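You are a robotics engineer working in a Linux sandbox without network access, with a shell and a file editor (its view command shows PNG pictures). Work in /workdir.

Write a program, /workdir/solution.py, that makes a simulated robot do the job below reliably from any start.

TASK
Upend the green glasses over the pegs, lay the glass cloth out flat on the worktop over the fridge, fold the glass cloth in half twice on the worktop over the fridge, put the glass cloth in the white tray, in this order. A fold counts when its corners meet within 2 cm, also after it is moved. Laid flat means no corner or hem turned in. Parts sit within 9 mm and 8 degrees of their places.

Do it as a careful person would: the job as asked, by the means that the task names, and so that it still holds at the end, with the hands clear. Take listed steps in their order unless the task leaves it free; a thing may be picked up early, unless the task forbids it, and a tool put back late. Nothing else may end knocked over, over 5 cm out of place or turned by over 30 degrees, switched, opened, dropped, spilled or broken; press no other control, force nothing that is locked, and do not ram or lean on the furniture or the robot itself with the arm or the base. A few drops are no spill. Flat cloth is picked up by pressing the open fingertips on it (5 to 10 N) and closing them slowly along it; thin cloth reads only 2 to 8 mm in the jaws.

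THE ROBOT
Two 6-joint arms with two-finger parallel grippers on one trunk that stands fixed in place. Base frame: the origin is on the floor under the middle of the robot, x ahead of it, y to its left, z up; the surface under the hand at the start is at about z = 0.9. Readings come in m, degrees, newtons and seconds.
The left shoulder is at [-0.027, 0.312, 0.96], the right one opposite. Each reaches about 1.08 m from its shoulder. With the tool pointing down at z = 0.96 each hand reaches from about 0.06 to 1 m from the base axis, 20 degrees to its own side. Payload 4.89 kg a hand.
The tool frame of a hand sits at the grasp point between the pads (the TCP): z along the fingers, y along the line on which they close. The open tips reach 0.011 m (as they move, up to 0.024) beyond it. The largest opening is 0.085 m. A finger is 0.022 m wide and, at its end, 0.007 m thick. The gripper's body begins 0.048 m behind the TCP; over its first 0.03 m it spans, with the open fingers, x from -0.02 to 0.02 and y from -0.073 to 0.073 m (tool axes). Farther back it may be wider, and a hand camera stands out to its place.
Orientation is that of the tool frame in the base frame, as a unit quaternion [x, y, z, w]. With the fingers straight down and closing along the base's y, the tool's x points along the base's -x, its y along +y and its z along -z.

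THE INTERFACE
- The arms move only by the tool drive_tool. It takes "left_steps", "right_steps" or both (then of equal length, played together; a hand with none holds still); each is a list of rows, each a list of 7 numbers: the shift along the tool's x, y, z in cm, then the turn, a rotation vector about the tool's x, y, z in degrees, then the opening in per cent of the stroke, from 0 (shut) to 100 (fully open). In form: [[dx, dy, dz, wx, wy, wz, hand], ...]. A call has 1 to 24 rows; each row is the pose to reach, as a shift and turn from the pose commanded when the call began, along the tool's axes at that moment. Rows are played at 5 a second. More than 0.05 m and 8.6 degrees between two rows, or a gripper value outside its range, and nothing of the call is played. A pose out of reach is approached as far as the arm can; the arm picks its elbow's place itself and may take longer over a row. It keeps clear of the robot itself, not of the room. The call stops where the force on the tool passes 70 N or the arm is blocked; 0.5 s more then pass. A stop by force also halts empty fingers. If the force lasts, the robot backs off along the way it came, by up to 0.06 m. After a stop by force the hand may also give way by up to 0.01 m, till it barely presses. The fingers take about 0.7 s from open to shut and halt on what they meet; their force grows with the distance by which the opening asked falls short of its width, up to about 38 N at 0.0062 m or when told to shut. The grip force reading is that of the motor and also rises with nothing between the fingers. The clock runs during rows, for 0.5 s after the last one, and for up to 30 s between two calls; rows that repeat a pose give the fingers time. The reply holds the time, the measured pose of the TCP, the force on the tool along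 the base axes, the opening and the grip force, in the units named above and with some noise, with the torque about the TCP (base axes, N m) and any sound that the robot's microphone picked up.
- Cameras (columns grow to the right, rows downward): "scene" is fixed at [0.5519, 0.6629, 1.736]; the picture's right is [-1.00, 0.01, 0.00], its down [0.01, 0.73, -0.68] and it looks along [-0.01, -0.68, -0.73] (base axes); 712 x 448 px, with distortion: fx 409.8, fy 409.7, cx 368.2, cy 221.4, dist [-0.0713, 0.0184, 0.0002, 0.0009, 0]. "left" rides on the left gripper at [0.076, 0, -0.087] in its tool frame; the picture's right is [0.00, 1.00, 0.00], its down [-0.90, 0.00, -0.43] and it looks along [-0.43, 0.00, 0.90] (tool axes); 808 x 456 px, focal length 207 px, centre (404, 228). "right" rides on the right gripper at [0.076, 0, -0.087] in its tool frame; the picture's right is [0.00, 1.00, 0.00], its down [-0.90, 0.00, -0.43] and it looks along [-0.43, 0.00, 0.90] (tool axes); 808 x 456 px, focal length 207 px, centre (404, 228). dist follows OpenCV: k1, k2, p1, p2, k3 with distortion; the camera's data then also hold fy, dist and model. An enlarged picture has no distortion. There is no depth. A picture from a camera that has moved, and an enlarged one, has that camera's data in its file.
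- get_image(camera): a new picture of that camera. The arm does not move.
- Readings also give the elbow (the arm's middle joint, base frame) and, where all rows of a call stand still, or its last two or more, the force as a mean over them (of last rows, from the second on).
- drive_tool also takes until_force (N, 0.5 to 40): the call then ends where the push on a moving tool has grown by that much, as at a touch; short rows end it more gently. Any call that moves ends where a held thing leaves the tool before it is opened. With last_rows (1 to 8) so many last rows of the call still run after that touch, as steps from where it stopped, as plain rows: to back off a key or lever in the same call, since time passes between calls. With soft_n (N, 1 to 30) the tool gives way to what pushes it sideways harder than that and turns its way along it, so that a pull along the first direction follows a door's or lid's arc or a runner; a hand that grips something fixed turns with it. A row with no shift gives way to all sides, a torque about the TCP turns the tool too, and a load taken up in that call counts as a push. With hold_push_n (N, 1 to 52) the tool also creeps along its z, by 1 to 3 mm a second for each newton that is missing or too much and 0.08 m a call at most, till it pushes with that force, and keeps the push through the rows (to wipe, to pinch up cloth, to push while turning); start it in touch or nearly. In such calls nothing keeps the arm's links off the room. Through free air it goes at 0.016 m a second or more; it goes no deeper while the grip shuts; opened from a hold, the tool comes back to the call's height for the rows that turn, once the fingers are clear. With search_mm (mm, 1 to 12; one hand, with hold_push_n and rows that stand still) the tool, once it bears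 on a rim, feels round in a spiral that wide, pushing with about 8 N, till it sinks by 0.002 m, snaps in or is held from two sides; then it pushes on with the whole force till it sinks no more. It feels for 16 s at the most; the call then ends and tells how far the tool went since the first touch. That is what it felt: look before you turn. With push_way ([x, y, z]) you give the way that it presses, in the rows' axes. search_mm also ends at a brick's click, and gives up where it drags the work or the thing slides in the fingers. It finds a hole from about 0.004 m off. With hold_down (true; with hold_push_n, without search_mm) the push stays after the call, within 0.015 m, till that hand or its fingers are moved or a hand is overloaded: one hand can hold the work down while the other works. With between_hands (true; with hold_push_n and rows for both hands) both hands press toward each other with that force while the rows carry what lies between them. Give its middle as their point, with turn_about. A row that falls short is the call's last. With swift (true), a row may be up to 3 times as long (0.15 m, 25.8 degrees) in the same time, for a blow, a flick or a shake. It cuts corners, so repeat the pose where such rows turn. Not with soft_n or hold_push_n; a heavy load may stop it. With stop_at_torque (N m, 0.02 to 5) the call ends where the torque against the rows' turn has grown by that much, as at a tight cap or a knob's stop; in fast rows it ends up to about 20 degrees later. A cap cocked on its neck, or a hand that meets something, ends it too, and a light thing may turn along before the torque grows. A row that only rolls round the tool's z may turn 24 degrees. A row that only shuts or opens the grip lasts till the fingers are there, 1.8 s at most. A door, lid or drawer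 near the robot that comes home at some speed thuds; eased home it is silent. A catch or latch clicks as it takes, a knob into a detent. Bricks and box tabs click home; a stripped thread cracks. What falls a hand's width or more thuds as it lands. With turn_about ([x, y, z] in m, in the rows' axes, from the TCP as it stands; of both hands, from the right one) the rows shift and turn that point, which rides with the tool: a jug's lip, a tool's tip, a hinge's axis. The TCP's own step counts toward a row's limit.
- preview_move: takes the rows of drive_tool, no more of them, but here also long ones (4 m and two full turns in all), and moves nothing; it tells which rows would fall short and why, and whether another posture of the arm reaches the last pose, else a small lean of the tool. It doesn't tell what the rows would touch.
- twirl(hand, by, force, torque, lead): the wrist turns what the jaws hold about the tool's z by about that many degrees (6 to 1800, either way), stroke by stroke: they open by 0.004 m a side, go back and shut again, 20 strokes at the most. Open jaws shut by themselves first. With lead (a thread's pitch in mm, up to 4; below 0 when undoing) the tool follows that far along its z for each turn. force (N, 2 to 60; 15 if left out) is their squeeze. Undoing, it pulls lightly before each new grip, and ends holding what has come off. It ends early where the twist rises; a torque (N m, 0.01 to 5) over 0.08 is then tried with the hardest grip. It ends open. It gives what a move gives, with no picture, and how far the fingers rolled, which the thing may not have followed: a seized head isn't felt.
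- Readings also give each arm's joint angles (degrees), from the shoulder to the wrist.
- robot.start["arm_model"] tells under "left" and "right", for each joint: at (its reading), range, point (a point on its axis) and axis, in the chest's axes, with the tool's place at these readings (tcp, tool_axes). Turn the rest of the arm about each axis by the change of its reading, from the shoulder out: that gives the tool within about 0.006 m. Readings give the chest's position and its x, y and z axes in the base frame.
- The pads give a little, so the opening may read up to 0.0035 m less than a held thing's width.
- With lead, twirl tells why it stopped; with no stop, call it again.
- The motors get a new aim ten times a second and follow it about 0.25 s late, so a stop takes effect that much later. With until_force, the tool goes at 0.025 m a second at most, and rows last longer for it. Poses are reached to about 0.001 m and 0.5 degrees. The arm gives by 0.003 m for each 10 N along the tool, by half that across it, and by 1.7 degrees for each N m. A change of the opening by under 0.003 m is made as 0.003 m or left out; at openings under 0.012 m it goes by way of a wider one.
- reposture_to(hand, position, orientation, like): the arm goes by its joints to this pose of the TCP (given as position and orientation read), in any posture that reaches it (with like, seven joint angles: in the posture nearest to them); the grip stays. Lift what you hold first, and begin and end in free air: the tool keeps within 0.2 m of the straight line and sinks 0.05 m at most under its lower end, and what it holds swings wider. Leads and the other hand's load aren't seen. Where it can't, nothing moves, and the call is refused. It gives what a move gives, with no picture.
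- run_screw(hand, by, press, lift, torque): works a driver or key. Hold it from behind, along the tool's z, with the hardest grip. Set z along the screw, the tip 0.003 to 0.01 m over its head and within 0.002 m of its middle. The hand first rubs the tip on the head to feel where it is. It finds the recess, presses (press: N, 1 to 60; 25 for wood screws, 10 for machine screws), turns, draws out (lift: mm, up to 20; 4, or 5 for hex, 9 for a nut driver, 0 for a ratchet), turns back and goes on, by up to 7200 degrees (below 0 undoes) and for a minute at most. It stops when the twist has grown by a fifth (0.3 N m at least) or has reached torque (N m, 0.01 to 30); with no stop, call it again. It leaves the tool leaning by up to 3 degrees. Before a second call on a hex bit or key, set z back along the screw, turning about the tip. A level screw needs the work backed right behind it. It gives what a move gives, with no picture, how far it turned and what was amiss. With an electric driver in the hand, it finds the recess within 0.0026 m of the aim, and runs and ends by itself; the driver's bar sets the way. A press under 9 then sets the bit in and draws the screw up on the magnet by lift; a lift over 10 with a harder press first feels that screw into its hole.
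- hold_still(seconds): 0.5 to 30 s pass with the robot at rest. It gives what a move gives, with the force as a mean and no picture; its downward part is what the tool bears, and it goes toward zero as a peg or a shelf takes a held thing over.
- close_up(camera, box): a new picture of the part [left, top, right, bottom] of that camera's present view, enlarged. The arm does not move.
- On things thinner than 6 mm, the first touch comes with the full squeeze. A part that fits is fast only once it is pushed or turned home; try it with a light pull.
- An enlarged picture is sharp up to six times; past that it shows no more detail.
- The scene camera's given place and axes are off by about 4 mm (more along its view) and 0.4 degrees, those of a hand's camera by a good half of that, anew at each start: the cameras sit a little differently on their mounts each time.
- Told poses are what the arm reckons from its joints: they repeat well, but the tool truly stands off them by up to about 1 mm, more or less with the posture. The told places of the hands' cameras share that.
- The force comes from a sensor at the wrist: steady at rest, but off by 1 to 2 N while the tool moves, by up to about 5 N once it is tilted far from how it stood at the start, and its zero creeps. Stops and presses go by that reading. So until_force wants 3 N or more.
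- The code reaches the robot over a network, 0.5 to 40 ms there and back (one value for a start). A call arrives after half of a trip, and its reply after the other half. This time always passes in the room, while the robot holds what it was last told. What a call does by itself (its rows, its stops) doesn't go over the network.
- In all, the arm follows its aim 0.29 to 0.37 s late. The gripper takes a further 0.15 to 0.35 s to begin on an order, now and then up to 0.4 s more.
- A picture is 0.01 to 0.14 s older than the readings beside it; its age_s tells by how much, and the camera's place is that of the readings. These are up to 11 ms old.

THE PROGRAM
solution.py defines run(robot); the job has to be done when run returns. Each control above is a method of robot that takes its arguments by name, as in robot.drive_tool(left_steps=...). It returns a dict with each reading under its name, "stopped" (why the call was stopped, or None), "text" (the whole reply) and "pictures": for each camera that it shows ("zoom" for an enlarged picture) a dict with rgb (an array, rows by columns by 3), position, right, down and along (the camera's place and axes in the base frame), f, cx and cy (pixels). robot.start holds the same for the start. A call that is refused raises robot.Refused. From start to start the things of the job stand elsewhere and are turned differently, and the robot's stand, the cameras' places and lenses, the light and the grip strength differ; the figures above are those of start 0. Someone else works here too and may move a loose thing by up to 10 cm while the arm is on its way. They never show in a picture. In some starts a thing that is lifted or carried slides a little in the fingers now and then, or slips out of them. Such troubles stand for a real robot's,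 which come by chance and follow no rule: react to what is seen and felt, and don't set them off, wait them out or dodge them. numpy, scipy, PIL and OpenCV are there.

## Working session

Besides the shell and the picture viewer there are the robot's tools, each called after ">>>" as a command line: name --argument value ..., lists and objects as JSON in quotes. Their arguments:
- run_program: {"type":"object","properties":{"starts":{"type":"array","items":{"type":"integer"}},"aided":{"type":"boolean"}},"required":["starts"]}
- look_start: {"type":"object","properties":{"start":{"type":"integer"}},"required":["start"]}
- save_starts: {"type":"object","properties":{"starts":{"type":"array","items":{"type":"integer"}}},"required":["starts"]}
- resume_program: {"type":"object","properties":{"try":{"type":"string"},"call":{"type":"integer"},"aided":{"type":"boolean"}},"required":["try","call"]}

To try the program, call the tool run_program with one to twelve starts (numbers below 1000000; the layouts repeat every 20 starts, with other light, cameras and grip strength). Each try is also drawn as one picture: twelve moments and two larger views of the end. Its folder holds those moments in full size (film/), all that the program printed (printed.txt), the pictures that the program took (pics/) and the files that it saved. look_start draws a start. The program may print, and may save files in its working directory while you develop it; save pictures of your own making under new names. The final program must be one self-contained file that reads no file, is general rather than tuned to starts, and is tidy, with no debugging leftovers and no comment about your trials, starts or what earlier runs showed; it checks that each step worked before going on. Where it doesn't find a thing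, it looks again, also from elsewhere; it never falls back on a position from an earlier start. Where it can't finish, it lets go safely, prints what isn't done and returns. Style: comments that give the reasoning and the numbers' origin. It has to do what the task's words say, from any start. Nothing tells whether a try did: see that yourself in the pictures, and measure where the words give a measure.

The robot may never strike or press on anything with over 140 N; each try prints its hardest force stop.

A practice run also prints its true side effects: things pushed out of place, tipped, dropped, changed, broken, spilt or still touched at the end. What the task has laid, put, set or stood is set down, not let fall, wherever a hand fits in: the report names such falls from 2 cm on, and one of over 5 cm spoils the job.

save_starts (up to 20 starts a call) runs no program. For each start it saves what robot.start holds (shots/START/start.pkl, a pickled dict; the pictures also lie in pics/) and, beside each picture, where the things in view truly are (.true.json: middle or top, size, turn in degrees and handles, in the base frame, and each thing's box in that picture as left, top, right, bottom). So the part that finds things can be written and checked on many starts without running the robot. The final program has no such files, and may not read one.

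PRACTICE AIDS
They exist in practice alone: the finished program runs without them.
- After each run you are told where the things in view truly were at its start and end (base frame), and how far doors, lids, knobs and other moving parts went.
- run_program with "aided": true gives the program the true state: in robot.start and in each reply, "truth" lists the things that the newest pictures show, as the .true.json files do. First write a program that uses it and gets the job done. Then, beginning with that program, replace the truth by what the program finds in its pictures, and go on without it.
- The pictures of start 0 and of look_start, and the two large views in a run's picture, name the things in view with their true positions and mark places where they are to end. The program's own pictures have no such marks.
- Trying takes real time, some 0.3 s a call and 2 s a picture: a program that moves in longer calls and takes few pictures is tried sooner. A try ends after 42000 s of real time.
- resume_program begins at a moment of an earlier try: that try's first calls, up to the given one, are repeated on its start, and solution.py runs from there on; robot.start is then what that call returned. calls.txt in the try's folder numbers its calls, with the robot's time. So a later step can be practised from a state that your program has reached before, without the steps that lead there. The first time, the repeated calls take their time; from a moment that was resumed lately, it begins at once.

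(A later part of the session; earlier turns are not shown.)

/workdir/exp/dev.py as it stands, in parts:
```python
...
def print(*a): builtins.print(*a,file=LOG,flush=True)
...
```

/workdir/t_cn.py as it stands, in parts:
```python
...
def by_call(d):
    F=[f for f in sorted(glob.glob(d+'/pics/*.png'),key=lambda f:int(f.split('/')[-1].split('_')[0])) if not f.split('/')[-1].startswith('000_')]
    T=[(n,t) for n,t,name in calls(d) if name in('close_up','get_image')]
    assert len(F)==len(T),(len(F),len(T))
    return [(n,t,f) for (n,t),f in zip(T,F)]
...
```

```bash
cd /workdir
cat src/e_cloth.py
```

```text
# The cloth, measured flat; and where it is worked on: on the worktop over the fridge (x 0.32 to 0.82,
# y -0.24 to 0.36), as far from the peg board's side as the reach of both hands allows.
CLOTH_LENGTH, CLOTH_WIDTH = 0.44, 0.32
HANGING = np.array([0.5, 0.06, 0.36])
WORKTOP = Map((FRONT_EDGE, 0.83), (-0.58, 0.39))
LOOKOUTS = {"left": Pose([0.57, 0.21, 1.26], down()), "right": Pose([0.56, -0.23, 1.25], down())}
OVER_TRAY = Pose([0.47, -0.45, 1.15], down())
ASIDE = Pose([0.45, -0.3, 1.2], down(45))
SURVEY_BOXES = {"left": [104, 0, 604, 282], "right": [204, 0, 704, 282]}
# Beyond this y the right camera cannot rule out the lamp's glare in the left one, which has to look twice.
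FAR_LEFT = 0.345

# Two ways to take a corner, as (depth along its diagonal, opening). On an open corner the jaws raise a pleat
# beside the hem that is to be held, from which the cloth hangs smooth. A bunched-up one they take whole.
PLEAT, BUNCH, PINCH_PUSH = (0.037, 0.048), (0.026, 0.066), 7
# Empty jaws read up to 0.4 mm, held cloth 1.3 mm or more. A full pleat reads 1.9 mm or more; a thinner
# pinch has only the hem's rim, which pulls out under the cloth's weight.
HOLDS_CLOTH, GOOD_PINCH = 0.0008, 0.0018
# By the number of layers: how far a hem is made to jut over the worktop's edge for a finger to get under
# it (one layer droops soonest; several never end quite flush), and how far behind it a red line runs.
OVERHANG, RED_LINE = {1: 0.016, 2: 0.019, 4: 0.03}, {1: 0.04, 2: 0.06, 4: None}
# Shut jaws read 0.7 mm and 0.85 mm for each layer: less than THINNEST means that some are missing, and more
# than DOUBLED that a single one is bent back on itself.
THINNEST, DOUBLED = {1: 0.001, 2: 0.00195, 4: 0.00335}, 0.00215
# The jaws take it 4 mm off that edge and 22 mm inside its corners, pointing 35 degrees forward: more,
# and the elbows fold up.
GRIP_X, GRIP_INSIDE, SCOOP_TILT = FRONT_EDGE - 0.004, 0.022, 35
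# Pressed with 9 N, a single layer follows the fingers in full; under more, the lowest lags by 3 mm.
SHOVE_PUSH, SHOVE_LAG = 9, {1: 0.0, 2: 0.003, 4: 0.003}
# The hands' way round a fold sets where its crease forms. With this much added to its height the upper
# corners land on the lower ones; the hands stop short of there by the slack that runs out when they let go.
BEND, RUN_ON = {1: 0.005, 2: 0.017}, {1: 0.011, 2: 0.025}
SIGNS = {"left": 1, "right": -1}
# Eight times the turns of an undisturbed job: enough to spread the cloth afresh twice.
TURNS = 100


class Hem:
    """Two hands that hold the ends of an edge and move as one.

    `line` is the heading from the right hand to the left one, `twists` are the hands' yaws against it.
    """

    def __init__(self, grips, twists, leans=None):
        across = grips["left"] - grips["right"]
        self.middle, self.half = (grips["left"] + grips["right"]) / 2, norm(across) / 2
        self.line = 90 + wrapped(bearing(across) - 90)
        self.twists, self.leans = twists, leans or dict.fromkeys(SIDES, 0.0)

    def poses(self, middle, height, line=90.0, tilt=0.0, half=None):
        """Both hands, with their fingertips this high over the worktop; `tilt` leans them forward for reach."""
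        return {side: fingertips_at(at(middle, TABLE + height) + sign * (half or self.half) * heading(line),
                                    spin(Y, -tilt) @ down(line + self.twists[side], self.leans[side]))
                for side, sign in zip(SIDES, (1, -1))}


def grip_for(corner, wider=0.0):
    depth, opening = PLEAT if corner.match else BUNCH
    return depth + wider * (0.7 if corner.match else 0.5), opening + wider


def grip_yaw(corner, first):
    return corner.edge(first) if corner.match else corner.heading


def rising(place, height):
    """The shift that takes a place at least this high over the worktop.

    Rising straight up at the front edge would swing the right elbow against the wall, so from 5 cm up it goes ahead.
    """
    return np.maximum(np.array([min(0.45, 3 * height), -np.inf, TABLE + height]) - place, 0)


def by_side(stations):
    return {side: [station[side] for station in stations] for side in stations[0]}


def lower_finger_at(place, R, opening):
    """The pose that puts the tip of a tilted hand's lower pad there."""
    return fingertips_at(place + opening / 2 * R[:, 1] * np.sign(R[2, 1]), R, opening)


class ClothWork:
    """Spreads the cloth, folds it twice and lays it in the tray."""

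    def __init__(self, body, tray, posts):
        self.body, self.tray, self.posts = body, tray, posts
        self.last_held, self.tried = [], []
        self.layers, self.short_end, self.facing = 1, -1, False
        # What was done to it last; the ironings in all; the ironings and trailings since it was last draped.
        self.just, self.ironings, self.ironed, self.trails = None, 0, 0, 0
        self.pulled, self.slant, self.reversals, self.kinked = 0, 0.0, 0, False

    # Looking

    def withdraw(self):
        """Both hands to their lookouts, each turning the way round that leaves the most room."""
        body, options = self.body, []
        for turns in itertools.product((0, 180), repeat=2):
            ways = {}
            for side, turn in zip(SIDES, turns):
                free, raised = [body.aim[side].shifted(rising(body.aim[side].p, height)) for height in (0.05, 0.14)]
                halfway = raised.toward(LOOKOUTS[side], 0.5)
                ways[side] = [free, raised, Pose(halfway.p, spin(Z, turn) @ halfway.R), LOOKOUTS[side]]
            options.append((min(body.room(ways, 0.03, self.posts), 0.01) - sum(turns) * 1e-5, len(options), ways))
        body.opening.update(left=0.0, right=0.0)
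        body.go(**max(options)[2])

    def survey(self):
        """Look at the worktop with both hands' cameras, if need be from other places; None if no cloth is seen."""
        body = self.body
        self.withdraw()
        if any(map(self.holds, SIDES)):
            raise Trouble("the cloth has caught on a finger")
        for shift in ((0, 0, 0), (0.1, -0.1, 0), (-0.08, -0.16, -0.03)):
            if any(shift):
                body.go(**{side: LOOKOUTS[side].shifted(shift) for side in SIDES})
            pictures = [body.look(side, SURVEY_BOXES[side]) for side in SIDES]
            self.tray = find_tray(pictures[1:], self.tray)
            if self.tray is None:
                continue
            tray = self.tray.covers(WORKTOP.xy, 0.035)
            outline = pale_outline(pictures, WORKTOP, tray)
            if outline is not None and outline[:, 1].max() > FAR_LEFT + shift[1]:
                body.go(left=body.aim["left"].shifted(0.12 * Y))
                outline = pale_outline(pictures + [body.look("left", SURVEY_BOXES["left"])], WORKTOP, tray)
                body.go(left=LOOKOUTS["left"])
            if outline is not None:
                dev_sheet(body, Sheet(outline, pictures))  # dev
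                return Sheet(outline, pictures)
        return None

    def curls_up(self, sheet):
        """Whether a near corner stands up by more than three times the 4 mm that the cameras' errors make."""
        return sheet.curl([sheet.pictures[0], self.body.look("right", [364, 0, 808, 250])]) > 0.012

    def sharpened(self, corner, pictures, reach):
        """The corner with its tip as near pictures show it, or None if it is not within reach of its old place."""
        area = Map.around(corner.p + 0.02 * corner.inward, reach + 0.05)
        outline = pale_outline(pictures, area, self.tray.covers(area.xy, 0.012))
        if outline is None:
            return None
        seen = outline[np.argmin(outline @ corner.inward + (np.linalg.norm(outline - corner.p, axis=1) > reach))]
        print("   tip", mm(corner.p), mm(seen))  # dev
        return corner.moved(seen) if norm(seen - corner.p) < reach - 0.003 else None

    # Gripping

    @staticmethod
    def approach(corner, yaw, wider=0.0):
        """Two places to look at a corner from, far enough apart to tell glare from cloth, and the way down on it."""
        depth, opening = grip_for(corner, wider)
        return [fingertips_at(at(corner.p + inside * corner.inward, TABLE + height), down(yaw), opening)
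                for inside, height in ((depth - 0.05, 0.14), (depth + 0.006, 0.085), (depth, 0.025), (depth, 0.006))]

    def pinch(self, corners, yaws):
        """Look at the corners from close by, then press the open fingers down and close them slowly.

        A pleat that stays shut while the other hand tries again is apt to keep a kink. So the hands close one
        after the other, and after a miss both begin afresh.
        """
        body, wider = self.body, dict.fromkeys(corners, 0.0)
        self.tried += [corner.p for corner in corners.values()]
        for more in (0.012, 0.006, 0.0):
            openings = {side: grip_for(corner, wider[side])[1] for side, corner in corners.items()}
            pictures = {side: [] for side in corners}
            body.opening.update(openings)
            for station in (0, 1):
                body.go(**{side: self.approach(corners[side], yaws[side], wider[side])[station] for side in corners})
                for side in corners:
                    pictures[side].insert(0, body.look(side))
            corners = {side: self.sharpened(corner, pictures[side], 0.04) for side, corner in corners.items()}
            if None in corners.values():
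                raise Trouble("a corner of the cloth is not where it was")
            body.go(**{side: self.approach(corners[side], yaws[side], wider[side])[2:] for side in corners})
            for side in sorted(corners, reverse=True):
                closing = [openings[side]] * 4 + [*np.arange(openings[side] - 0.006, 0.011, -0.006), 0, 0]
                self.work_jaws([side], closing, PINCH_PUSH)
                dev(body, "pinched")  # dev
                if body.width(side) < GOOD_PINCH:
                    # Cloth that slid under the fingers rises more readily between wider ones.
                    wider[side] = more
                    break
            else:
                return
            for side in [side for side in corners if body.opening[side] == 0]:
                self.work_jaws([side], np.linspace(0.012, openings[side], 6), 3)
            body.go(**{side: body.aim[side].shifted(0.06 * Z) for side in corners})
        raise Trouble("the fingers do not catch the cloth")

    def work_jaws(self, sides, openings, push=None):
        """Move the jaws while the fingertips stay at their height, or keep pressing with `push`."""
        body = self.body
        tracks = {side: [(body.aim[side].back(tip(opening) - tip(body.opening[side])), opening) for opening in openings]
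                  for side in sides}
        stopped = body.play(tracks, **({"hold_push_n": push} if push else {}))
        if stopped:
            raise Trouble(stopped)

    def holds(self, side):
        return self.body.opening[side] == 0 and HOLDS_CLOTH < self.body.width(side) < 0.025

    def check_hold(self):
        if not all(map(self.holds, SIDES)):
            raise Trouble("the cloth is not in the fingers")

    def carry(self, stations, step=0.03):
        self.body.go(step=step, **by_side(stations))
        self.check_hold()

    def stretch(self, hem, middle, height, longest, tilt=0.0):
        """Part the hands till the edge pulls; ease it by the 3 mm that each hand runs on after that."""
        body = self.body
        body.play(body.tracks(by_side([hem.poses(middle, height, tilt=tilt, half=longest / 2)]), 0.0022), until_force=3)
        self.check_hold()
        hem.half = norm(body.fingertips("left") - body.fingertips("right")) / 2 - 0.003
        print("   span", round(2 * hem.half, 3), body.force("left"), body.force("right"))  # dev

    def let_go(self, opening=0.045):
        self.work_jaws(SIDES, [*np.linspace(0.012, opening, 4), opening, opening])
        self.body.go(step=0.025, **{side: self.body.aim[side].shifted(0.07 * Z) for side in SIDES})

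    # Laying out flat

    def slide(self, sheet):
        """Press on the heap and draw it toward the worktop's middle: the corners that trail behind come open.

        The fingers press a little behind its middle, so as to take the whole of it along. Beyond about
        0.24 m, half the cloth's diagonal, the corners would be drawn together again.
        """
        body, shift = self.body, np.array([0.49, 0.04]) - sheet.middle
        way, far = unit(shift), min(norm(shift), 0.24)
        start = sheet.middle - 0.036 * way + (0.05, 0)
        R = down(90 + wrapped(2 * (bearing(way) - 90)) / 2)
        body.opening["right"] = STROKE
        body.go(left=WAITING["left"],
                right=[fingertips_at(at(start, TABLE + up), R, STROKE) for up in (0.17, 0.025)])
        lengths = [0] * 7 + [*np.linspace(0.02, far, 12), far]
        track = [(body.aim["right"].shifted(length * at(way, 0)), STROKE) for length in lengths]
        body.play({"right": track}, hold_push_n=3)

    def plan_hold(self, pairs):
        """Of the ways to take a pair of corners, hang the cloth from them and drape it, the best one that has room.

        pairs holds (merit, a, b), where a's first edge leads to b.
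        """
        options = []
        for (merit, a, b), left_holds_a, *flips in itertools.product(pairs, (True, False), (0, 180), (0, 180)):
            turn = abs(wrapped(bearing(a.p - b.p) + (-90 if left_holds_a else 90)))
            if turn < 120:
                # With its camera outside the corner a hand sees the tip best.
                options.append((merit - sum(flips) / 900 - turn / 400, a, b, left_holds_a, flips))
        for _, a, b, left_holds_a, flips in sorted(options, key=lambda option: -option[0]):
            corners = dict(zip(SIDES, (a, b) if left_holds_a else (b, a)))
            yaws = {side: wrapped(grip_yaw(corner, corner is a) + flip)
                    for (side, corner), flip in zip(corners.items(), flips)}
            hem = Hem({side: corner.p + grip_for(corner)[0] * corner.inward for side, corner in corners.items()}, {})
            if hem.half < 0.07:
                continue
            for side, corner, back in zip(SIDES, corners.values(), (180, 0)):
                hem.twists[side] = yaws[side] - hem.line - wrapped(corner.edge(corner is a) + back - hem.line)
            shift, swing = HANGING[:2] - hem.middle, 90 - hem.line
            rise = [hem.poses(hem.middle + share * shift, up * HANGING[2], hem.line + turn * swing)
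                    for share, up, turn in ((0, 0.17, 0), (0.5, 0.45, 0.1), (0.8, 0.72, 0.55), (1, 1, 1))]
            onward = by_side(rise + self.draping(hem, 0.175)[::3])
            ways = {side: self.approach(corners[side], yaws[side])[::3] + onward[side] for side in SIDES}
            opening = max(grip_for(a)[1], grip_for(b)[1])
            if self.body.room(ways, opening, self.posts) > 0.012 and self.body.in_reach(ways, opening):
                print("   option", left_holds_a, flips, round(hem.line), mm(a.p), round(a.match, 2), mm(b.p), round(b.match, 2), round(_, 1))  # dev
< truncated lines 273-491 >
...= bearing(across), norm(across) / 2
        inside = middle + ahead * heading(line - 90)[:2]
        if half > 0.13:
            arm = (half - 0.06) * unit(across)
            presses = {side: (inside + sign * arm, line + 90 + 90 * sign) for side, sign in SIGNS.items()}
        else:
            presses = {"left": (inside, line - 90)}
            self.body.go(right=ASIDE)
        self.shove(presses, middle, [(goal, wrapped(90 - line)) for goal in goals])

    def jut(self, ends, goal, leans, line):
        """Shove the near hem's middle to a goal over the worktop's edge; gives its ends and the cameras' x errors."""
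        body, half = self.body, norm(ends["left"] - ends["right"]) / 2
        for _ in range(3):
            way = goal - (ends["left"] + ends["right"]) / 2
            self.shove_hem(ends, 0.09, [goal + SHOVE_LAG[self.layers] * unit(way)])
            over, arm = at((FRONT_EDGE + 0.005, goal[1]), TABLE + 0.08), (half - GRIP_INSIDE) * Y
            body.go(**{side: fingertips_at(over + sign * arm, down(-90 * sign, max(leans[side], 0)), STROKE)
                       for side, sign in SIGNS.items()})
            seen = {side: find_overhang(body.look(side, [204, 60, 604, 286]), goal + (0, sign * half), sign, line)
                    for side, sign in SIGNS.items()}
            if None in seen.values():
                raise Trouble("the hem does not lie over the worktop's edge")
            ends, errors = [{side: seen[side][i] for side in SIDES} for i in (0, 1)]
            dev(body, f"edge {mm(errors.values())} {mm(ends['left'])} {mm(ends['right'])}")  # dev
            if all(-0.012 < x < 0.005 and abs(abs(y) - half) < 0.02 for x, y in (end - goal for end in ends.values())):
                break
        return ends, errors

    # Folding

    def scoop(self, ends, leans, at_corners):
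        """Take the jutting hem by its faces at both ends; None if the jaws have missed a layer.

        A drooping corner is apt to be tucked in from below. So unless `at_corners`, a wide hem is lifted farther in,
        and followed outward with the fingertips over the worktop, where the hem cannot drop behind them.
        """
        body = self.body
        grips = {side: np.array([GRIP_X, ends[side][1] - sign * GRIP_INSIDE]) for side, sign in SIGNS.items()}
        hem = Hem(grips, {"left": -180, "right": 0}, leans)
        axes = {side: pose.R for side, pose in hem.poses(hem.middle, 0, tilt=SCOOP_TILT).items()}
        inward = 0.045 if hem.half > 0.15 else 0.0
        start = 0.0 if at_corners else inward

        def fingers(ahead, up, inside=0.0, opening=STROKE):
            return {side: lower_finger_at(at(grips[side] + (ahead, -sign * inside), TABLE + up), axes[side], opening)
                    for side, sign in SIGNS.items()}

        # The lower fingers sink in front of the hem, go under it, and rise 2 mm off the worktop's front face.
        body.go(**by_side([fingers(-0.035, 0.025, inward), fingers(-0.035, -0.01, inward)]))
        body.go(step=0.012, **by_side([fingers(-0.025, -0.031, start), fingers(0.002, -0.031, start)]))
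        outward = [fingers(0.009, 0.006, start), fingers(0.009, 0.006)] if start else []
        body.go(step=0.006, **by_side([fingers(0.002, 0.003, start), *outward, fingers(0, 0.004)]))
        openings = [*np.arange(STROKE - 0.008, 0.012, -0.008), 0, 0, 0]
        body.play({side: [(fingers(0, 0.004, 0, opening)[side], opening) for opening in openings] for side in SIDES})
        dev(body, "scooped")  # dev
        if self.holds_all_layers():
            return hem
        self.leave_hem(hem)
        return None

    def holds_all_layers(self):
        return min(map(self.body.width, SIDES)) > THINNEST[self.layers]

    def leave_hem(self, hem):
        """Let go at the worktop's edge. The hands come upright as they rise, to keep the right elbow off the wall."""
        self.body.jaws(left=STROKE, right=STROKE)
        self.body.go(**hem.poses(hem.middle + (0.08, 0), 0.1))

    def lay_back(self, hem):
        self.body.go(step=0.015, **hem.poses(hem.middle, 0.008, tilt=SCOOP_TILT))
        self.leave_hem(hem)

    def take_hem(self, sheet, y, leans):
        """Shove the near hem over the worktop's edge at y, take it and draw it taut; also gives what `jut` gives.

        Of several layers, one that is missed ends short and has to jut farther; a single one would only droop more.
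        """
        ends, line = sheet.near_ends(), RED_LINE[self.layers] and sheet.red_line(RED_LINE[self.layers])
        print("   line", line)  # dev
        for misses in range(3):
            self.body.opening.update(left=STROKE, right=STROKE)
            overhang = OVERHANG[self.layers] + 0.004 * misses * (self.layers > 1)
            ends, errors = self.jut(ends, np.array([FRONT_EDGE - overhang, y]), leans, line)
            hem = self.scoop(ends, leans, misses == 1)
            if hem:
                self.carry([hem.poses(hem.middle + (0.015, 0), 0.04, tilt=20)], 0.02)
                self.stretch(hem, hem.middle + (0.015, 0), 0.04, 2 * hem.half + 0.06, 20)
                # The layers bulge in the jaws till they are taut; only now can they be counted for sure.
                if self.holds_all_layers():
                    return hem, ends, errors
                say("   lays back", self.layers, *map(self.body.width, SIDES))  # dev
                self.lay_back(hem)
        raise Trouble("the jaws do not get all the cloth's layers")

    def slip_out(self, opening, by):
        """Open with the lower finger at rest, and draw it out from under the hem: `by` is ahead, outward and up."""
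        body = self.body
        lower = {side: body.aim[side].back(-tip(0)) for side in SIDES}
        body.play({side: [(lower_finger_at(pose.p, pose.R, opening), opening)] * 3 for side, pose in lower.items()})
        body.go(step=0.008, **{side: body.aim[side].shifted(np.multiply(by, (1, SIGNS[side], 1))) for side in SIDES})
        body.go(**{side: body.aim[side].shifted(0.08 * Z) for side in SIDES})

    def fold(self, sheet):
        """Bring the near hem over the top onto the far one."""
        body, layers, width, half = self.body, self.layers, sheet.width, sheet.depth / 2
        # A wide hem has to lie about the robot's middle, for the elbows' sake.
        leans = dict.fromkeys(SIDES, -8 if width > 0.35 else 0 if width > 0.2 else 12)
        hem, ends, errors = self.take_hem(sheet, 0.085 - 0.16 * width, leans)
        if layers == 1 and self.reversals < 2 and max(map(body.width, SIDES)) > DOUBLED:
            self.ironed, self.kinked = 0, True
            self.lay_back(hem)
            raise Trouble("a corner is doubled over in the jaws")
        # The hands go round the crease-to-be, each on a spoke as long as the upper half that is not in its
        # jaws. With the crease drawn back to x = 0.37, they end in reach.
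        crease, line = np.array([0.37, hem.middle[1]]), 90.0
        spokes = {side: half + BEND[layers] - (GRIP_X - ends[side][0]) for side in SIDES}

        def over(ahead, up, tilt, short=0.0, height=0.0):
            forward = heading(line - 90)
            return {side: pose.shifted(spokes[side] * (ahead * forward + up * Z) - short * forward)
                    for side, pose in hem.poses(crease, height, line, tilt).items()}

        self.carry([over(-0.78, 0.49, 0)], 0.015)
        dev(body, "drawn")  # dev
        self.carry([over(-0.38, 0.735, 4), over(0.04, 1, 0)], 0.02)
        lying = {}
        for side, sign in SIGNS.items():
            guess = Corner(crease + (0.93 * half, sign * width / 2), -135 * sign)
            lying[side] = (self.sharpened(guess, [body.look_at(side, guess.p)], 0.06)
                           or self.sharpened(guess, [body.look(side)], 0.1))
        if None in lying.values():
            raise Trouble("the far corners are not in sight")
        left, right = [lying[side].p - (errors[side], 0) for side in SIDES]
        line, across = bearing(left - right), unit(left - right)
        if layers == 1:
            # The weave keeps some 7 mm of slant. Chasing it in full would twist the lower half round; left as it
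            # is, it makes the upper layer short at one end, which the second fold makes up for.
            aside = (left + right - 2 * crease) / 2 @ across
            self.short_end = 1 if self.slant + aside > 0 else -1
            aside = -0.4 * aside - 0.003 * self.short_end
        else:
            # The loose corners show where the side is; at the other side the first crease's roll blurs it.
            aside = self.short_end * (norm(left - right) / 2 - GRIP_INSIDE - hem.half + 0.002)
        print("   aside", round(1000 * aside), self.short_end)  # dev
        crease = (left + right) / 2 - half * heading(line - 90)[:2] + aside * across
        dev(body, "apex")  # dev
        short = RUN_ON[layers]
        self.carry([over(0.32, 0.7, -15), over(1, 0, -35, short + 0.005, 0.04)], 0.02)
        # The first crease is a roll up to 15 mm high; a finger that brushes it drags the layers along.
        low, roll = over(1, 0, -45, short, 0.009 + 0.003 * layers), SIDES[self.short_end > 0]
        self.carry([{**low, roll: low[roll].shifted(0.012 * (layers - 1) * Z)}], 0.01)
        dev(body, "down")  # dev
        self.slip_out(0.024, (0.012, 0.038, 0.008))
        dev(body, "released")  # dev

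    def turn(self, sheet, degrees, y):
        """Turn the cloth on the worktop, by a quarter or a half, so that it ends square and clear of the front edge."""
        half, axis = max(sheet.sides) / 2, sheet.yaw + (90 if sheet.width > sheet.depth else 0)
        self.just = "turned"
        if half > 0.14:
            # The left hand takes the end that is on the left before the turn, or will be after it.
            arm = (half - 0.065) * heading(axis if sheet.width > sheet.depth else axis + 180)[:2]
            presses = {side: (sheet.middle + sign * arm, axis - 180 * (degrees > 0)) for side, sign in SIGNS.items()}
        else:
            presses = {"left": (sheet.middle, axis - 90)}
            self.body.go(right=ASIDE)
        self.shove(presses, sheet.middle, [((max(FRONT_EDGE + half + 0.025, 0.45), y), degrees - sheet.yaw)])

    # Into the tray

    def put_in_tray(self, sheet):
        """Carry the packet by the edge with its loose corners, and lay it in from the tray's far end.

        The wall is right beside the tray, so both hands lean away from it.
        """
        hem, ends, _ = self.take_hem(sheet, -0.06, {"left": 24, "right": 0})
        body, bite = self.body, GRIP_X - ends["right"][0]
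        free = max(sheet.sides) - bite

        def over(ahead, up, tilt):
            # Let go, the packet's end unbends and so runs on by 13 mm.
            place = self.tray.middle + (ahead + (bite - free) / 2 + 0.013, 0.008) @ self.tray.axes
            return hem.poses(place, up, 90 + self.tray.yaw, tilt)

        self.carry([hem.poses(hem.middle + (0.05, 0), 0.13, tilt=15),
                    hem.poses(hem.middle + (0.15, -0.03), free + 0.06, tilt=15)])
        dev(body, "hanging")  # dev
        hem.leans = {"left": 40, "right": -27}
        self.carry([hem.poses((0.52, -0.27), free + 0.06, tilt=25)])
        self.tray = find_tray([body.look("right")], self.tray)
        print("   tray", mm(self.tray.middle))  # dev
        self.carry([over(free + 0.012, free + 0.055, 35)])
        dev(body, "over")  # dev
        self.carry([over(free + 0.012, free + 0.02, 35), over(0.68 * free, 0.7 * free, 35), over(0.06, 0.06, 25)], 0.02)
        dev(body, "sinking")  # dev
        # Drawn along low down for the last 2 cm, it ends where the hands do, wherever it touched down.
        self.carry([over(0.024, 0.022, 20), over(0.001, 0.016, 20)], 0.01)
        dev(body, "laid")  # dev
        self.slip_out(0.03, (-0.018, 0, 0.016))
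        body.go(left=[body.aim["left"].shifted([0, 0.2, 0.1]), Pose([0.45, 0.15, 1.2], down())])
        body.go(right=Pose([0.5, -0.4, 1.15], down(60)))
        dev(body, "end")  # dev

    def lies_in_tray(self):
        self.body.go(right=OVER_TRAY)
        picture = self.body.look("right", [164, 20, 644, 291])
        self.tray = find_tray([picture], self.tray)
        return self.tray is not None and cloth_in(self.tray, picture)

    def step(self, sheet):
        """Do the next thing that the cloth's state calls for; True once it lies in the tray."""
        wide = sheet.width > sheet.depth
        if self.layers > 1 and sheet.overhangs:
            self.draw_in(sheet)
        elif self.layers > 1 and not sheet.is_folded(self.layers):
            say("fold spoilt", self.layers, mm(sheet.sides), round(sheet.area / 0.1408, 3))  # dev
            self.layers, self.ironed, self.facing = 1, 0, False
            print("== flat")  # dev
        elif self.layers == 1 and not (wide and sheet.is_flat(self.ironings)):
            self.flatten(sheet)
        elif self.layers == 1 and not self.pulled and self.reversals < 2 and (self.kinked or self.curls_up(sheet)):
            # A kinked corner flops over when it is scooped up; under the fold it does no harm.
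            say("   reversed")  # dev
            self.reversals, self.kinked, self.ironed = self.reversals + 1, False, 0
            self.turn(sheet, -90, 0.1)
        elif self.layers == 1 and self.pulled < 2 and abs(sheet.slant()) > 0.005:
            self.pulled += 1
            self.pull_square(sheet)
        elif self.layers == 2 and wide:
            # The end where the upper layer is short comes to the front: inside the bend that layer gains 9 mm.
            self.turn(sheet, 90 * self.short_end, 0.06 + 0.02 * (self.short_end > 0))
        elif self.layers < 4:
            print("== fold%d" % self.layers)  # dev
            self.fold(sheet)
            self.layers *= 2
        elif wide or not self.facing:
            print("== tray")  # dev
            # The loose corners lie at the far side after the fold.
            self.turn(sheet, 90 if wide else 180, -0.03)
            self.facing = True
        else:
            self.put_in_tray(sheet)
            return self.lies_in_tray()
        return False

    def finish(self):
        """Look and act in turns till the cloth lies in the tray; an undisturbed job takes about twelve of them."""
        for _ in range(TURNS):
            try:
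                sheet = self.survey()
                if sheet is None:
                    break
                if self.step(sheet):
                    return
            except Trouble as trouble:
                print("Going on with the cloth, though %s." % trouble)
                say("   mishap", str(trouble)[:50], round(self.body.last["time"]))  # dev
                self.just = None
                self.put_down()
        else:
            raise Trouble("the cloth does not come right")
        if self.layers < 4 or not self.lies_in_tray():
            raise Trouble("the cloth or the tray is not in sight")
```

View /workdir/runs/076_start169/film.png

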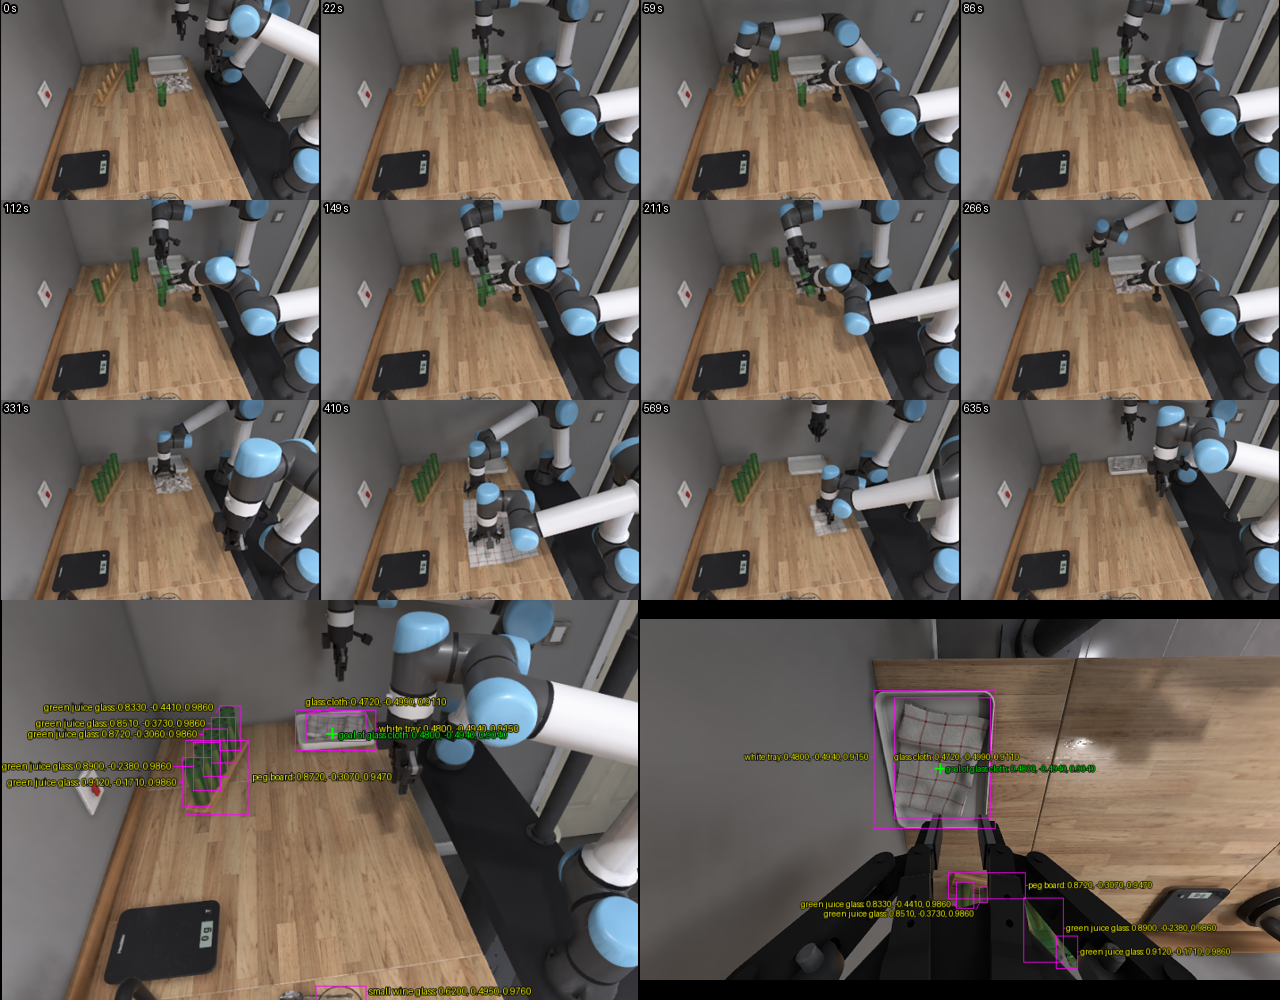

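```bash
cd /workdir && python t_last.py 'runs/076_*' "(-1,)" 480; cat t_last.py; ls runs/076_start169/pics | tail -20; tail -40 runs/076_start169/calls.txt | cut -c1-200
```

```text
# the k-th last pictures of each start of a run
from t_cn import *
ims=[]; w=int(sys.argv[3]) if len(sys.argv)>3 else 350
for d in sorted(glob.glob(sys.argv[1])):
    P=by_call(d)
    if 'Done' not in open(d+'/printed.txt').read(): continue
    for k in eval(sys.argv[2]):
        n,t,f=P[k]; im=cv2.resize(cv2.imread(f),(w,round(w*456/808)),interpolation=cv2.INTER_AREA); cv2.putText(im,f"{d[-3:]} c{n}",(3,14),0,.5,(0,255,255),1); ims.append(im)
cv2.imwrite('v/a.png',grid(ims))
312_right.json
312_right.png
313_zoom.json
313_zoom.png
320_zoom.json
320_zoom.png
321_zoom.json
321_zoom.png
331_zoom.json
331_zoom.png
332_zoom.json
332_zoom.png
339_zoom.json
339_zoom.png
340_zoom.json
340_zoom.png
350_right.json
350_right.png
361_zoom.json
361_zoom.png
274 557.3 s drive_tool
275 557.4 s close_up
276 557.4 s close_up
277 559.9 s drive_tool
278 563.6 s drive_tool
279 565.5 s drive_tool
280 568.8 s drive_tool
281 571.9 s drive_tool
282 573.0 s drive_tool
283 574.1 s drive_tool
284 579.5 s drive_tool
285 579.5 s close_up
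286 579.5 s close_up
287 582.0 s drive_tool
288 585.3 s drive_tool
289 587.2 s drive_tool
290 589.7 s drive_tool
291 591.0 s drive_tool
292 594.5 s drive_tool
293 594.5 s close_up
294 594.5 s close_up
295 596.7 s drive_tool
296 598.6 s drive_tool
297 600.9 s drive_tool
298 604.0 s drive_tool
299 606.2 s drive_tool
300 607.3 s drive_tool
301 610.2 s drive_tool
302 612.5 s drive_tool
303 612.5 s get_image
304 615.3 s drive_tool
305 618.8 s drive_tool
306 621.5 s drive_tool
307 622.8 s drive_tool
308 624.5 s drive_tool
309 625.8 s drive_tool
310 630.7 s drive_tool
311 632.8 s drive_tool
312 635.3 s drive_tool
313 635.3 s close_up
```

View /workdir/v/a.png

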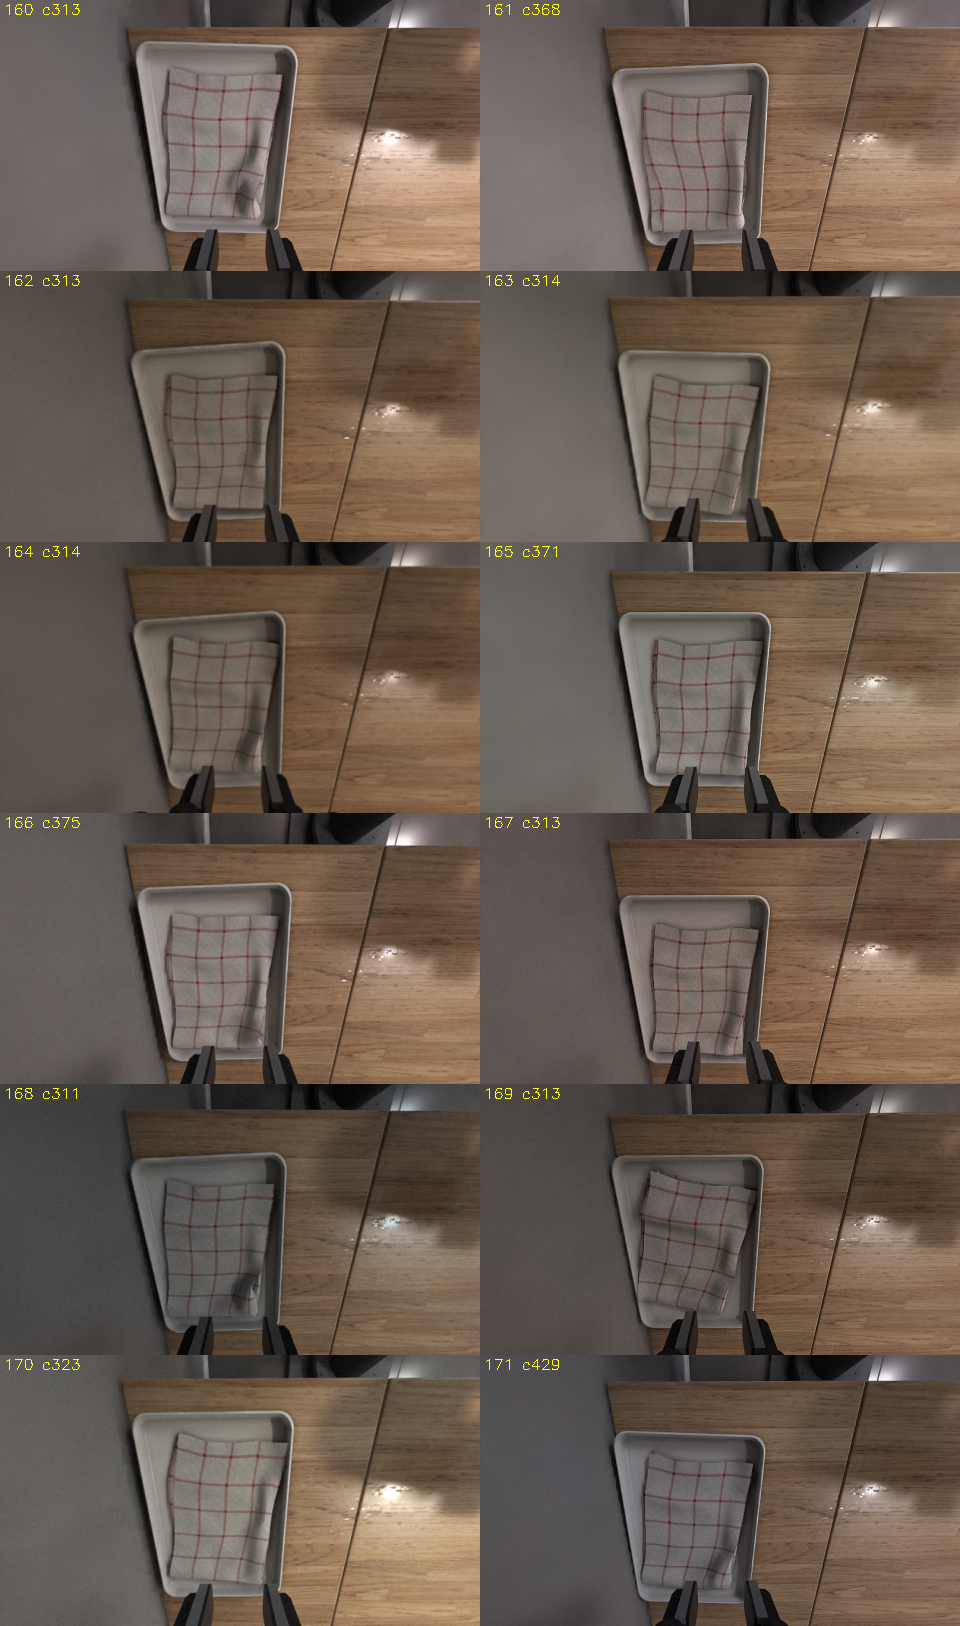

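```bash
cd /workdir && sed -n 270,495p src/e_cloth.py
```

```text
            if self.body.room(ways, opening, self.posts) > 0.012 and self.body.in_reach(ways, opening):
                print("   option", left_holds_a, flips, round(hem.line), mm(a.p), round(a.match, 2), mm(b.p), round(b.match, 2), round(_, 1))  # dev
                return corners, yaws, hem, rise
        return None

    def places(self, sheet):
        """Where to take the cloth, each with the odds that it is a corner: open corners, and the outline's spurs.

        A place where two tries have come to nothing is left out; where the hands held it last, little is to be gained.
        """
        odds = {corner: min(3 * corner.match - 1.7, 1.0) for corner in sheet.corners if corner.free > 0.03}
        spurs = [spur for spur in sheet.spurs() if all(norm(spur.p - corner.p) > 0.025 for corner in odds)]
        odds.update({spur: 0.1 + 10 * spur.free for spur in spurs})
        return {place: chance * (0.8 if any(norm(place.p - held) < 0.08 for held in self.last_held) else 1)
                for place, chance in odds.items() if sum(norm(place.p - tried) < 0.015 for tried in self.tried) < 2}

    def neighbours(self, sheet):
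        """Pairs of places that seem to share an edge, with their merits. A long edge leaves less to hang."""
        odds, pairs = self.places(sheet), []
        for a, b in itertools.permutations(odds, 2):
            long_edge = a.long_first if a.match else not b.long_first
            shared = max(a.leads_to(b.p, True), b.leads_to(a.p, False))
            if a.match and b.match and a.long_first != b.long_first and norm(b.p - a.p) < 0.025 + a.length(True):
                # Neighbours are mirror images, and the edge between them may lie in any curve. But so are the
                # peaks of a cloth that has been hung by its diagonal; their edges run on to its tips.
                facing = (heading(a.edge(True)) - heading(b.edge(False)))[:2] @ unit(b.p - a.p)
                onward = max((max(a.leads_to(place.p, True), b.leads_to(place.p, False))
                              for place in odds if place not in (a, b)), default=0.0)
                shared = max(shared, min(0.5 + 0.3 * facing, 1.0) * (1 - bool(self.last_held) * onward ** 2))
            chance = odds[a] * odds[b] * shared * (1 if long_edge else 0.8)
            if chance > 0.25:
                pairs.append((5 * chance, a, b))
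        return pairs

    def far_ends(self, sheet):
        """Pairs of places far apart. Hung from any two corners, even opposite ones, the cloth bares the other two."""
        odds = self.places(sheet)
        pairs = [(10 * norm(b.p - a.p) + 3 * (odds[a] + odds[b]), a, b) for a, b in itertools.combinations(odds, 2)]
        return [pair for pair in pairs if pair[0] > 4.8]

    @staticmethod
    def draping(hem, half):
        """The way on which the hanging cloth is laid toward the robot; the span tells which edge is held.

        A hem that lands curled under stays so, for cloth clings to cloth; so it is first drawn along
        while it barely touches, and then laid down at 45 degrees.
        """
        start, y, drop, lean = (0.69, HANGING[1], CLOTH_WIDTH, 20) if half > 0.15 else (0.73, 0.1, CLOTH_LENGTH, 42)
        return [hem.poses((x, y), up, tilt=tilt, half=half) for x, up, tilt in (
            (start, drop, lean), (start - 0.1, drop - 0.08, lean / 2), (0.395, 0.05, 0), (0.35, 0.008, 0))]

    def spread(self, pairs):
        """Hang the cloth from two corners and drape it over the worktop. False if no pair has room."""
        plan = self.plan_hold(pairs)
        if plan is None:
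            return False
        corners, yaws, hem, rise = plan
        self.pinch(corners, yaws)
        self.carry(rise)
        self.stretch(hem, HANGING[:2], HANGING[2], 0.5)
        dev(self.body, "hang")  # dev
        # A corner that slips out on the way down still leaves the cloth spread enough to go on from.
        self.body.go(step=0.03, **by_side(self.draping(hem, hem.half)))
        dev(self.body, "laid")  # dev
        self.last_held = [self.body.fingertips(side)[:2] for side in SIDES]
        self.let_go()
        return True

    @staticmethod
    def trail(side, yaw):
        """The ways on which one hand lifts the cloth clear and lays it out along the worktop; the other waits.

        To reach as high as its diagonal is long, the hand has to lean.
        """
        sign, other = SIGNS[side], SIDES[side == "left"]
        R = down(wrapped(180 * round((yaw + 90 * sign) / 180) - 90 * sign))
        stations = (0.47, 0.0, 0.33, 20), (0.47, -0.21, 0.55, 55), (0.47, -0.11, 0.47, 45), (0.5, 0.3, 0.007, 0)
        way = [fingertips_at(at((x, sign * y), TABLE + up), spin(X, -sign * lean) @ R) for x, y, up, lean in stations]
        return {side: way, other: [WAITING[other]]}

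    def lay_trail(self, side):
        ways = self.trail(side, bearing(-self.body.aim[side].R[:, 0]))
        self.body.go(**{other: way for other, way in ways.items() if other != side})
        self.body.go(**{side: ways[side]})
        self.last_held, self.trails = [self.body.fingertips(side)[:2]], self.trails + 1
        self.work_jaws([side], np.linspace(0.012, 0.045, 5))

    def draw_out(self, sheet):
        """Lift a heap by one place and trail it out. The tail is always a corner, so it is taken by that next."""
        odds, head = self.places(sheet), self.last_held[0] if self.trails else sheet.middle
        places = sorted(odds, key=lambda place: -odds[place] - 3 * norm(place.p - head))
        self.just = None
        for place, side, flip in itertools.product(places, SIDES, (0, 180)):
            yaw = wrapped(grip_yaw(place, True) + flip)
            ways, lift = self.trail(side, yaw), fingertips_at(at(place.p, TABLE + 0.15), down(yaw))
            ways[side][:0] = self.approach(place, yaw)[::3] + [lift]
            if self.body.room(ways, BUNCH[1], self.posts) > 0.012:
                self.body.go(**{other: way for other, way in ways.items() if other != side})
                self.pinch({side: place}, {side: yaw})
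                self.body.go(**{side: lift})
                return self.lay_trail(side)
        self.slide(sheet)

    def put_down(self):
        """After a mishap: lay down whatever the hands still hold, and let go."""
        body = self.body
        body.note(body.robot.hold_still(seconds=0.5))
        holding = [side for side in SIDES if self.holds(side)]
        if any(body.fingertips(side)[2] > TABLE + 0.03 or body.fingertips(side)[1] < -0.33 for side in holding):
            middle = np.mean([body.fingertips(side) for side in SIDES], 0)
            shifts = rising(middle, 0.3), np.array([0.5, 0.03, TABLE + 0.33]) - middle
            body.play(body.tracks({side: [body.aim[side].shifted(shift) for shift in shifts] for side in SIDES}))
            body.jaws(**{side: 0.03 for side in SIDES if side != holding[0]})
            self.lay_trail(holding[0])
        body.jaws(**{side: max(body.opening[side], 0.03) for side in SIDES})

    def draw_in(self, sheet):
        """Draw cloth that hangs over the front edge back onto the worktop, by its far end: pushed, it would ruck up."""
        place = np.maximum(sheet.far_hold(), (FRONT_EDGE + 0.055, SIDE_WALL))
        side = "left" if place[1] > 0 else "right"
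        self.shove({side: (place, -90 * SIGNS[side])}, place, [(place + (0.06, 0), 0)])

    def iron(self, sheet):
        """Press by the far hem, push all the rest over the front edge and draw it back.

        Pleats and turned-in corners drop open as they hang. The hands press throughout: on its own, a
        cloth that overhangs by half slides off.
        """
        far = {"left": sheet.ends[3].p, "right": sheet.ends[2].p}
        x, y = (0.67, HANGING[1]) if norm(far["left"] - far["right"]) > 0.35 else (0.78, 0.1)
        self.shove_hem(far, -0.08, [(FRONT_EDGE + 0.145, y)] * 2 + [(x, y)])
        self.just, self.ironings, self.ironed = "ironed", self.ironings + 1, self.ironed + 1

    def pull_square(self, sheet):
        """Draw the shorter diagonal out. The weave keeps a slant, and a slanted cloth's corners cannot all meet.

        The first 4 mm of a pull only make the cloth taut; then each millimetre of slant takes 0.65 mm.
        """
        self.slant = self.slant or sheet.slant()
        ends = (sheet.ends[0], sheet.ends[2]) if sheet.slant() > 0 else (sheet.ends[3], sheet.ends[1])
        pull = (0.004 + 0.65 * min(abs(sheet.slant()), 0.02)) / 2 * at(unit(ends[0].p - ends[1].p), 0)
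        self.press({side: (end.p + 0.075 * end.inward, sheet.yaw - 90 * SIGNS[side]) for side, end in zip(SIDES, ends)})
        shares = np.minimum(np.arange(1, 10) / 6, 1)
        self.rub({side: [self.body.aim[side].shifted(sign * share * pull) for share in shares]
                  for side, sign in SIGNS.items()})
        self.lift_off(SIDES)

    def flatten(self, sheet):
        """One step toward a cloth that lies flat with a long hem in front."""
        self.pulled, self.slant = 0, 0.0
        if sheet.middle[1] < -0.15 or sheet.outline[:, 1].min() < -0.33:
            self.slide(sheet)
        elif min(sheet.sides) > 0.12 and (self.just == "draped" and sheet.share > 0.5
                                          or sheet.overhangs and sheet.share > 0.75):
            self.iron(sheet)
        elif sheet.overhangs:
            self.draw_in(sheet)
        elif sheet.share > (0.83 if self.just == "turned" else 0.86) and self.ironed < 3:
            # Each ironing leaves out the far hem, so the cloth is turned by two quarters before the next;
            # that ruffles it by up to 3 % of its area.
            if sheet.width > sheet.depth and self.just != "ironed":
                self.iron(sheet)
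            else:
                self.turn(sheet, -90, 0.1)
        elif (self.spread(self.neighbours(sheet))
              or (self.trails > 1 or sheet.share > 0.55) and self.spread(self.far_ends(sheet))):
            # A large flap under the cloth is only freed by hanging it afresh.
            self.just, self.ironed, self.trails = "draped", 0, 0
        else:
            self.draw_out(sheet)

    # Shoving

    def press(self, presses):
        """Let the open hands sink on the cloth till they bear on it; presses holds each one's place and yaw."""
        body = self.body
        if min(xy[0] for xy, _ in presses.values()) < FRONT_EDGE + 0.05:
            raise Trouble("a finger would miss the worktop")
        body.opening.update(dict.fromkeys(presses, STROKE))
        body.go(**{side: [fingertips_at(at(xy, TABLE + up), down(yaw), STROKE) for up in (0.07, 0.014)]
                   for side, (xy, yaw) in presses.items()})
        for _ in range(3):
            self.work_jaws(presses, [STROKE] * 6, SHOVE_PUSH)
            if all(body.force(side)[2] > SHOVE_PUSH / 2 for side in presses):
                return
        raise Trouble("the fingers do not reach the cloth")

    def rub(self, ways):
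        tracks = {side: [(pose, STROKE) for pose in way] for side, way in ways.items()}
        stopped = self.body.play(tracks, hold_push_n=SHOVE_PUSH)
        if stopped:
            raise Trouble(stopped)

    def lift_off(self, sides):
        dev(self.body, "shoved")  # dev
        self.body.go(**{side: self.body.aim[side].shifted(0.07 * Z) for side in sides})

    def shove(self, presses, pivot, way):
        """Press open fingertips on the cloth and slide it: its layers cling together better than to the wood.

        `way` lists where the cloth's point `pivot` goes, and its turn there.
        """
        def hands(place, turn):
            R, levels = spin(Z, turn), {side: self.body.fingertips(side)[2] for side in presses}
            return {side: fingertips_at(at(place, levels[side]) + R @ at(xy - pivot, 0), R @ down(yaw), STROKE)
                    for side, (xy, yaw) in presses.items()}

        self.press(presses)
        steps = [np.r_[pivot, 0.0]]
        for place, turn in way:
            change = np.r_[place, turn] - steps[-1]
            count = math.ceil(max(norm(change[:2]) / 0.012, abs(change[2]) / (10 - 2.5 * len(presses)), 2))
            steps += list(steps[-1] + np.linspace(0, change, count + 1)[1:])
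        for part in np.array_split(steps[1:] + steps[-1:], math.ceil(len(steps) / 24)):
            self.rub(by_side([hands(step[:2], step[2]) for step in part]))
        self.lift_off(presses)

    def shove_hem(self, ends, ahead, goals):
        """Press this far ahead of the hem between the two ends, and slide its middle to the goals, square."""
        middle, across = (ends["left"] + ends["right"]) / 2, ends["left"] - ends["right"]
        line, half = bearing(across), norm(across) / 2
        inside = middle + ahead * heading(line - 90)[:2]
        if half > 0.13:
            arm = (half - 0.06) * unit(across)
            presses = {side: (inside + sign * arm, line + 90 + 90 * sign) for side, sign in SIGNS.items()}
        else:
```

```bash
cd /workdir && cat t_cp.py; python - <<'E'
import sys
sys.argv=['x']
from t_cn import *
P=by_call('runs/076_start169')
print([(n,round(t)) for n,t,f in P[-24:]])
E
python t_cp.py 076 169 "(275,276,285,286,293,294,303,313)" 640
```

```text
from t_cn import *
d=glob.glob(f'runs/{int(sys.argv[1]):03d}_start{sys.argv[2]}')[0]; P=by_call(d); sel=eval(sys.argv[3]); w=int(sys.argv[4]) if len(sys.argv)>4 else 466
ims=[]
for n,t,f in P:
    if n in sel:
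        im=cv2.resize(cv2.imread(f),(w,round(w*456/808)),interpolation=cv2.INTER_AREA); cv2.putText(im,f"c{n} {t:.0f}s",(3,14),0,.5,(0,255,255),1); ims.append(im)
cv2.imwrite('v/a.png',grid(ims))
[(219, 458), (220, 458), (229, 478), (230, 478), (231, 478), (232, 478), (239, 492), (240, 492), (247, 510), (248, 510), (255, 524), (256, 524), (265, 542), (266, 542), (267, 542), (268, 542), (275, 557), (276, 557), (285, 580), (286, 580), (293, 594), (294, 594), (303, 612), (313, 635)]
```

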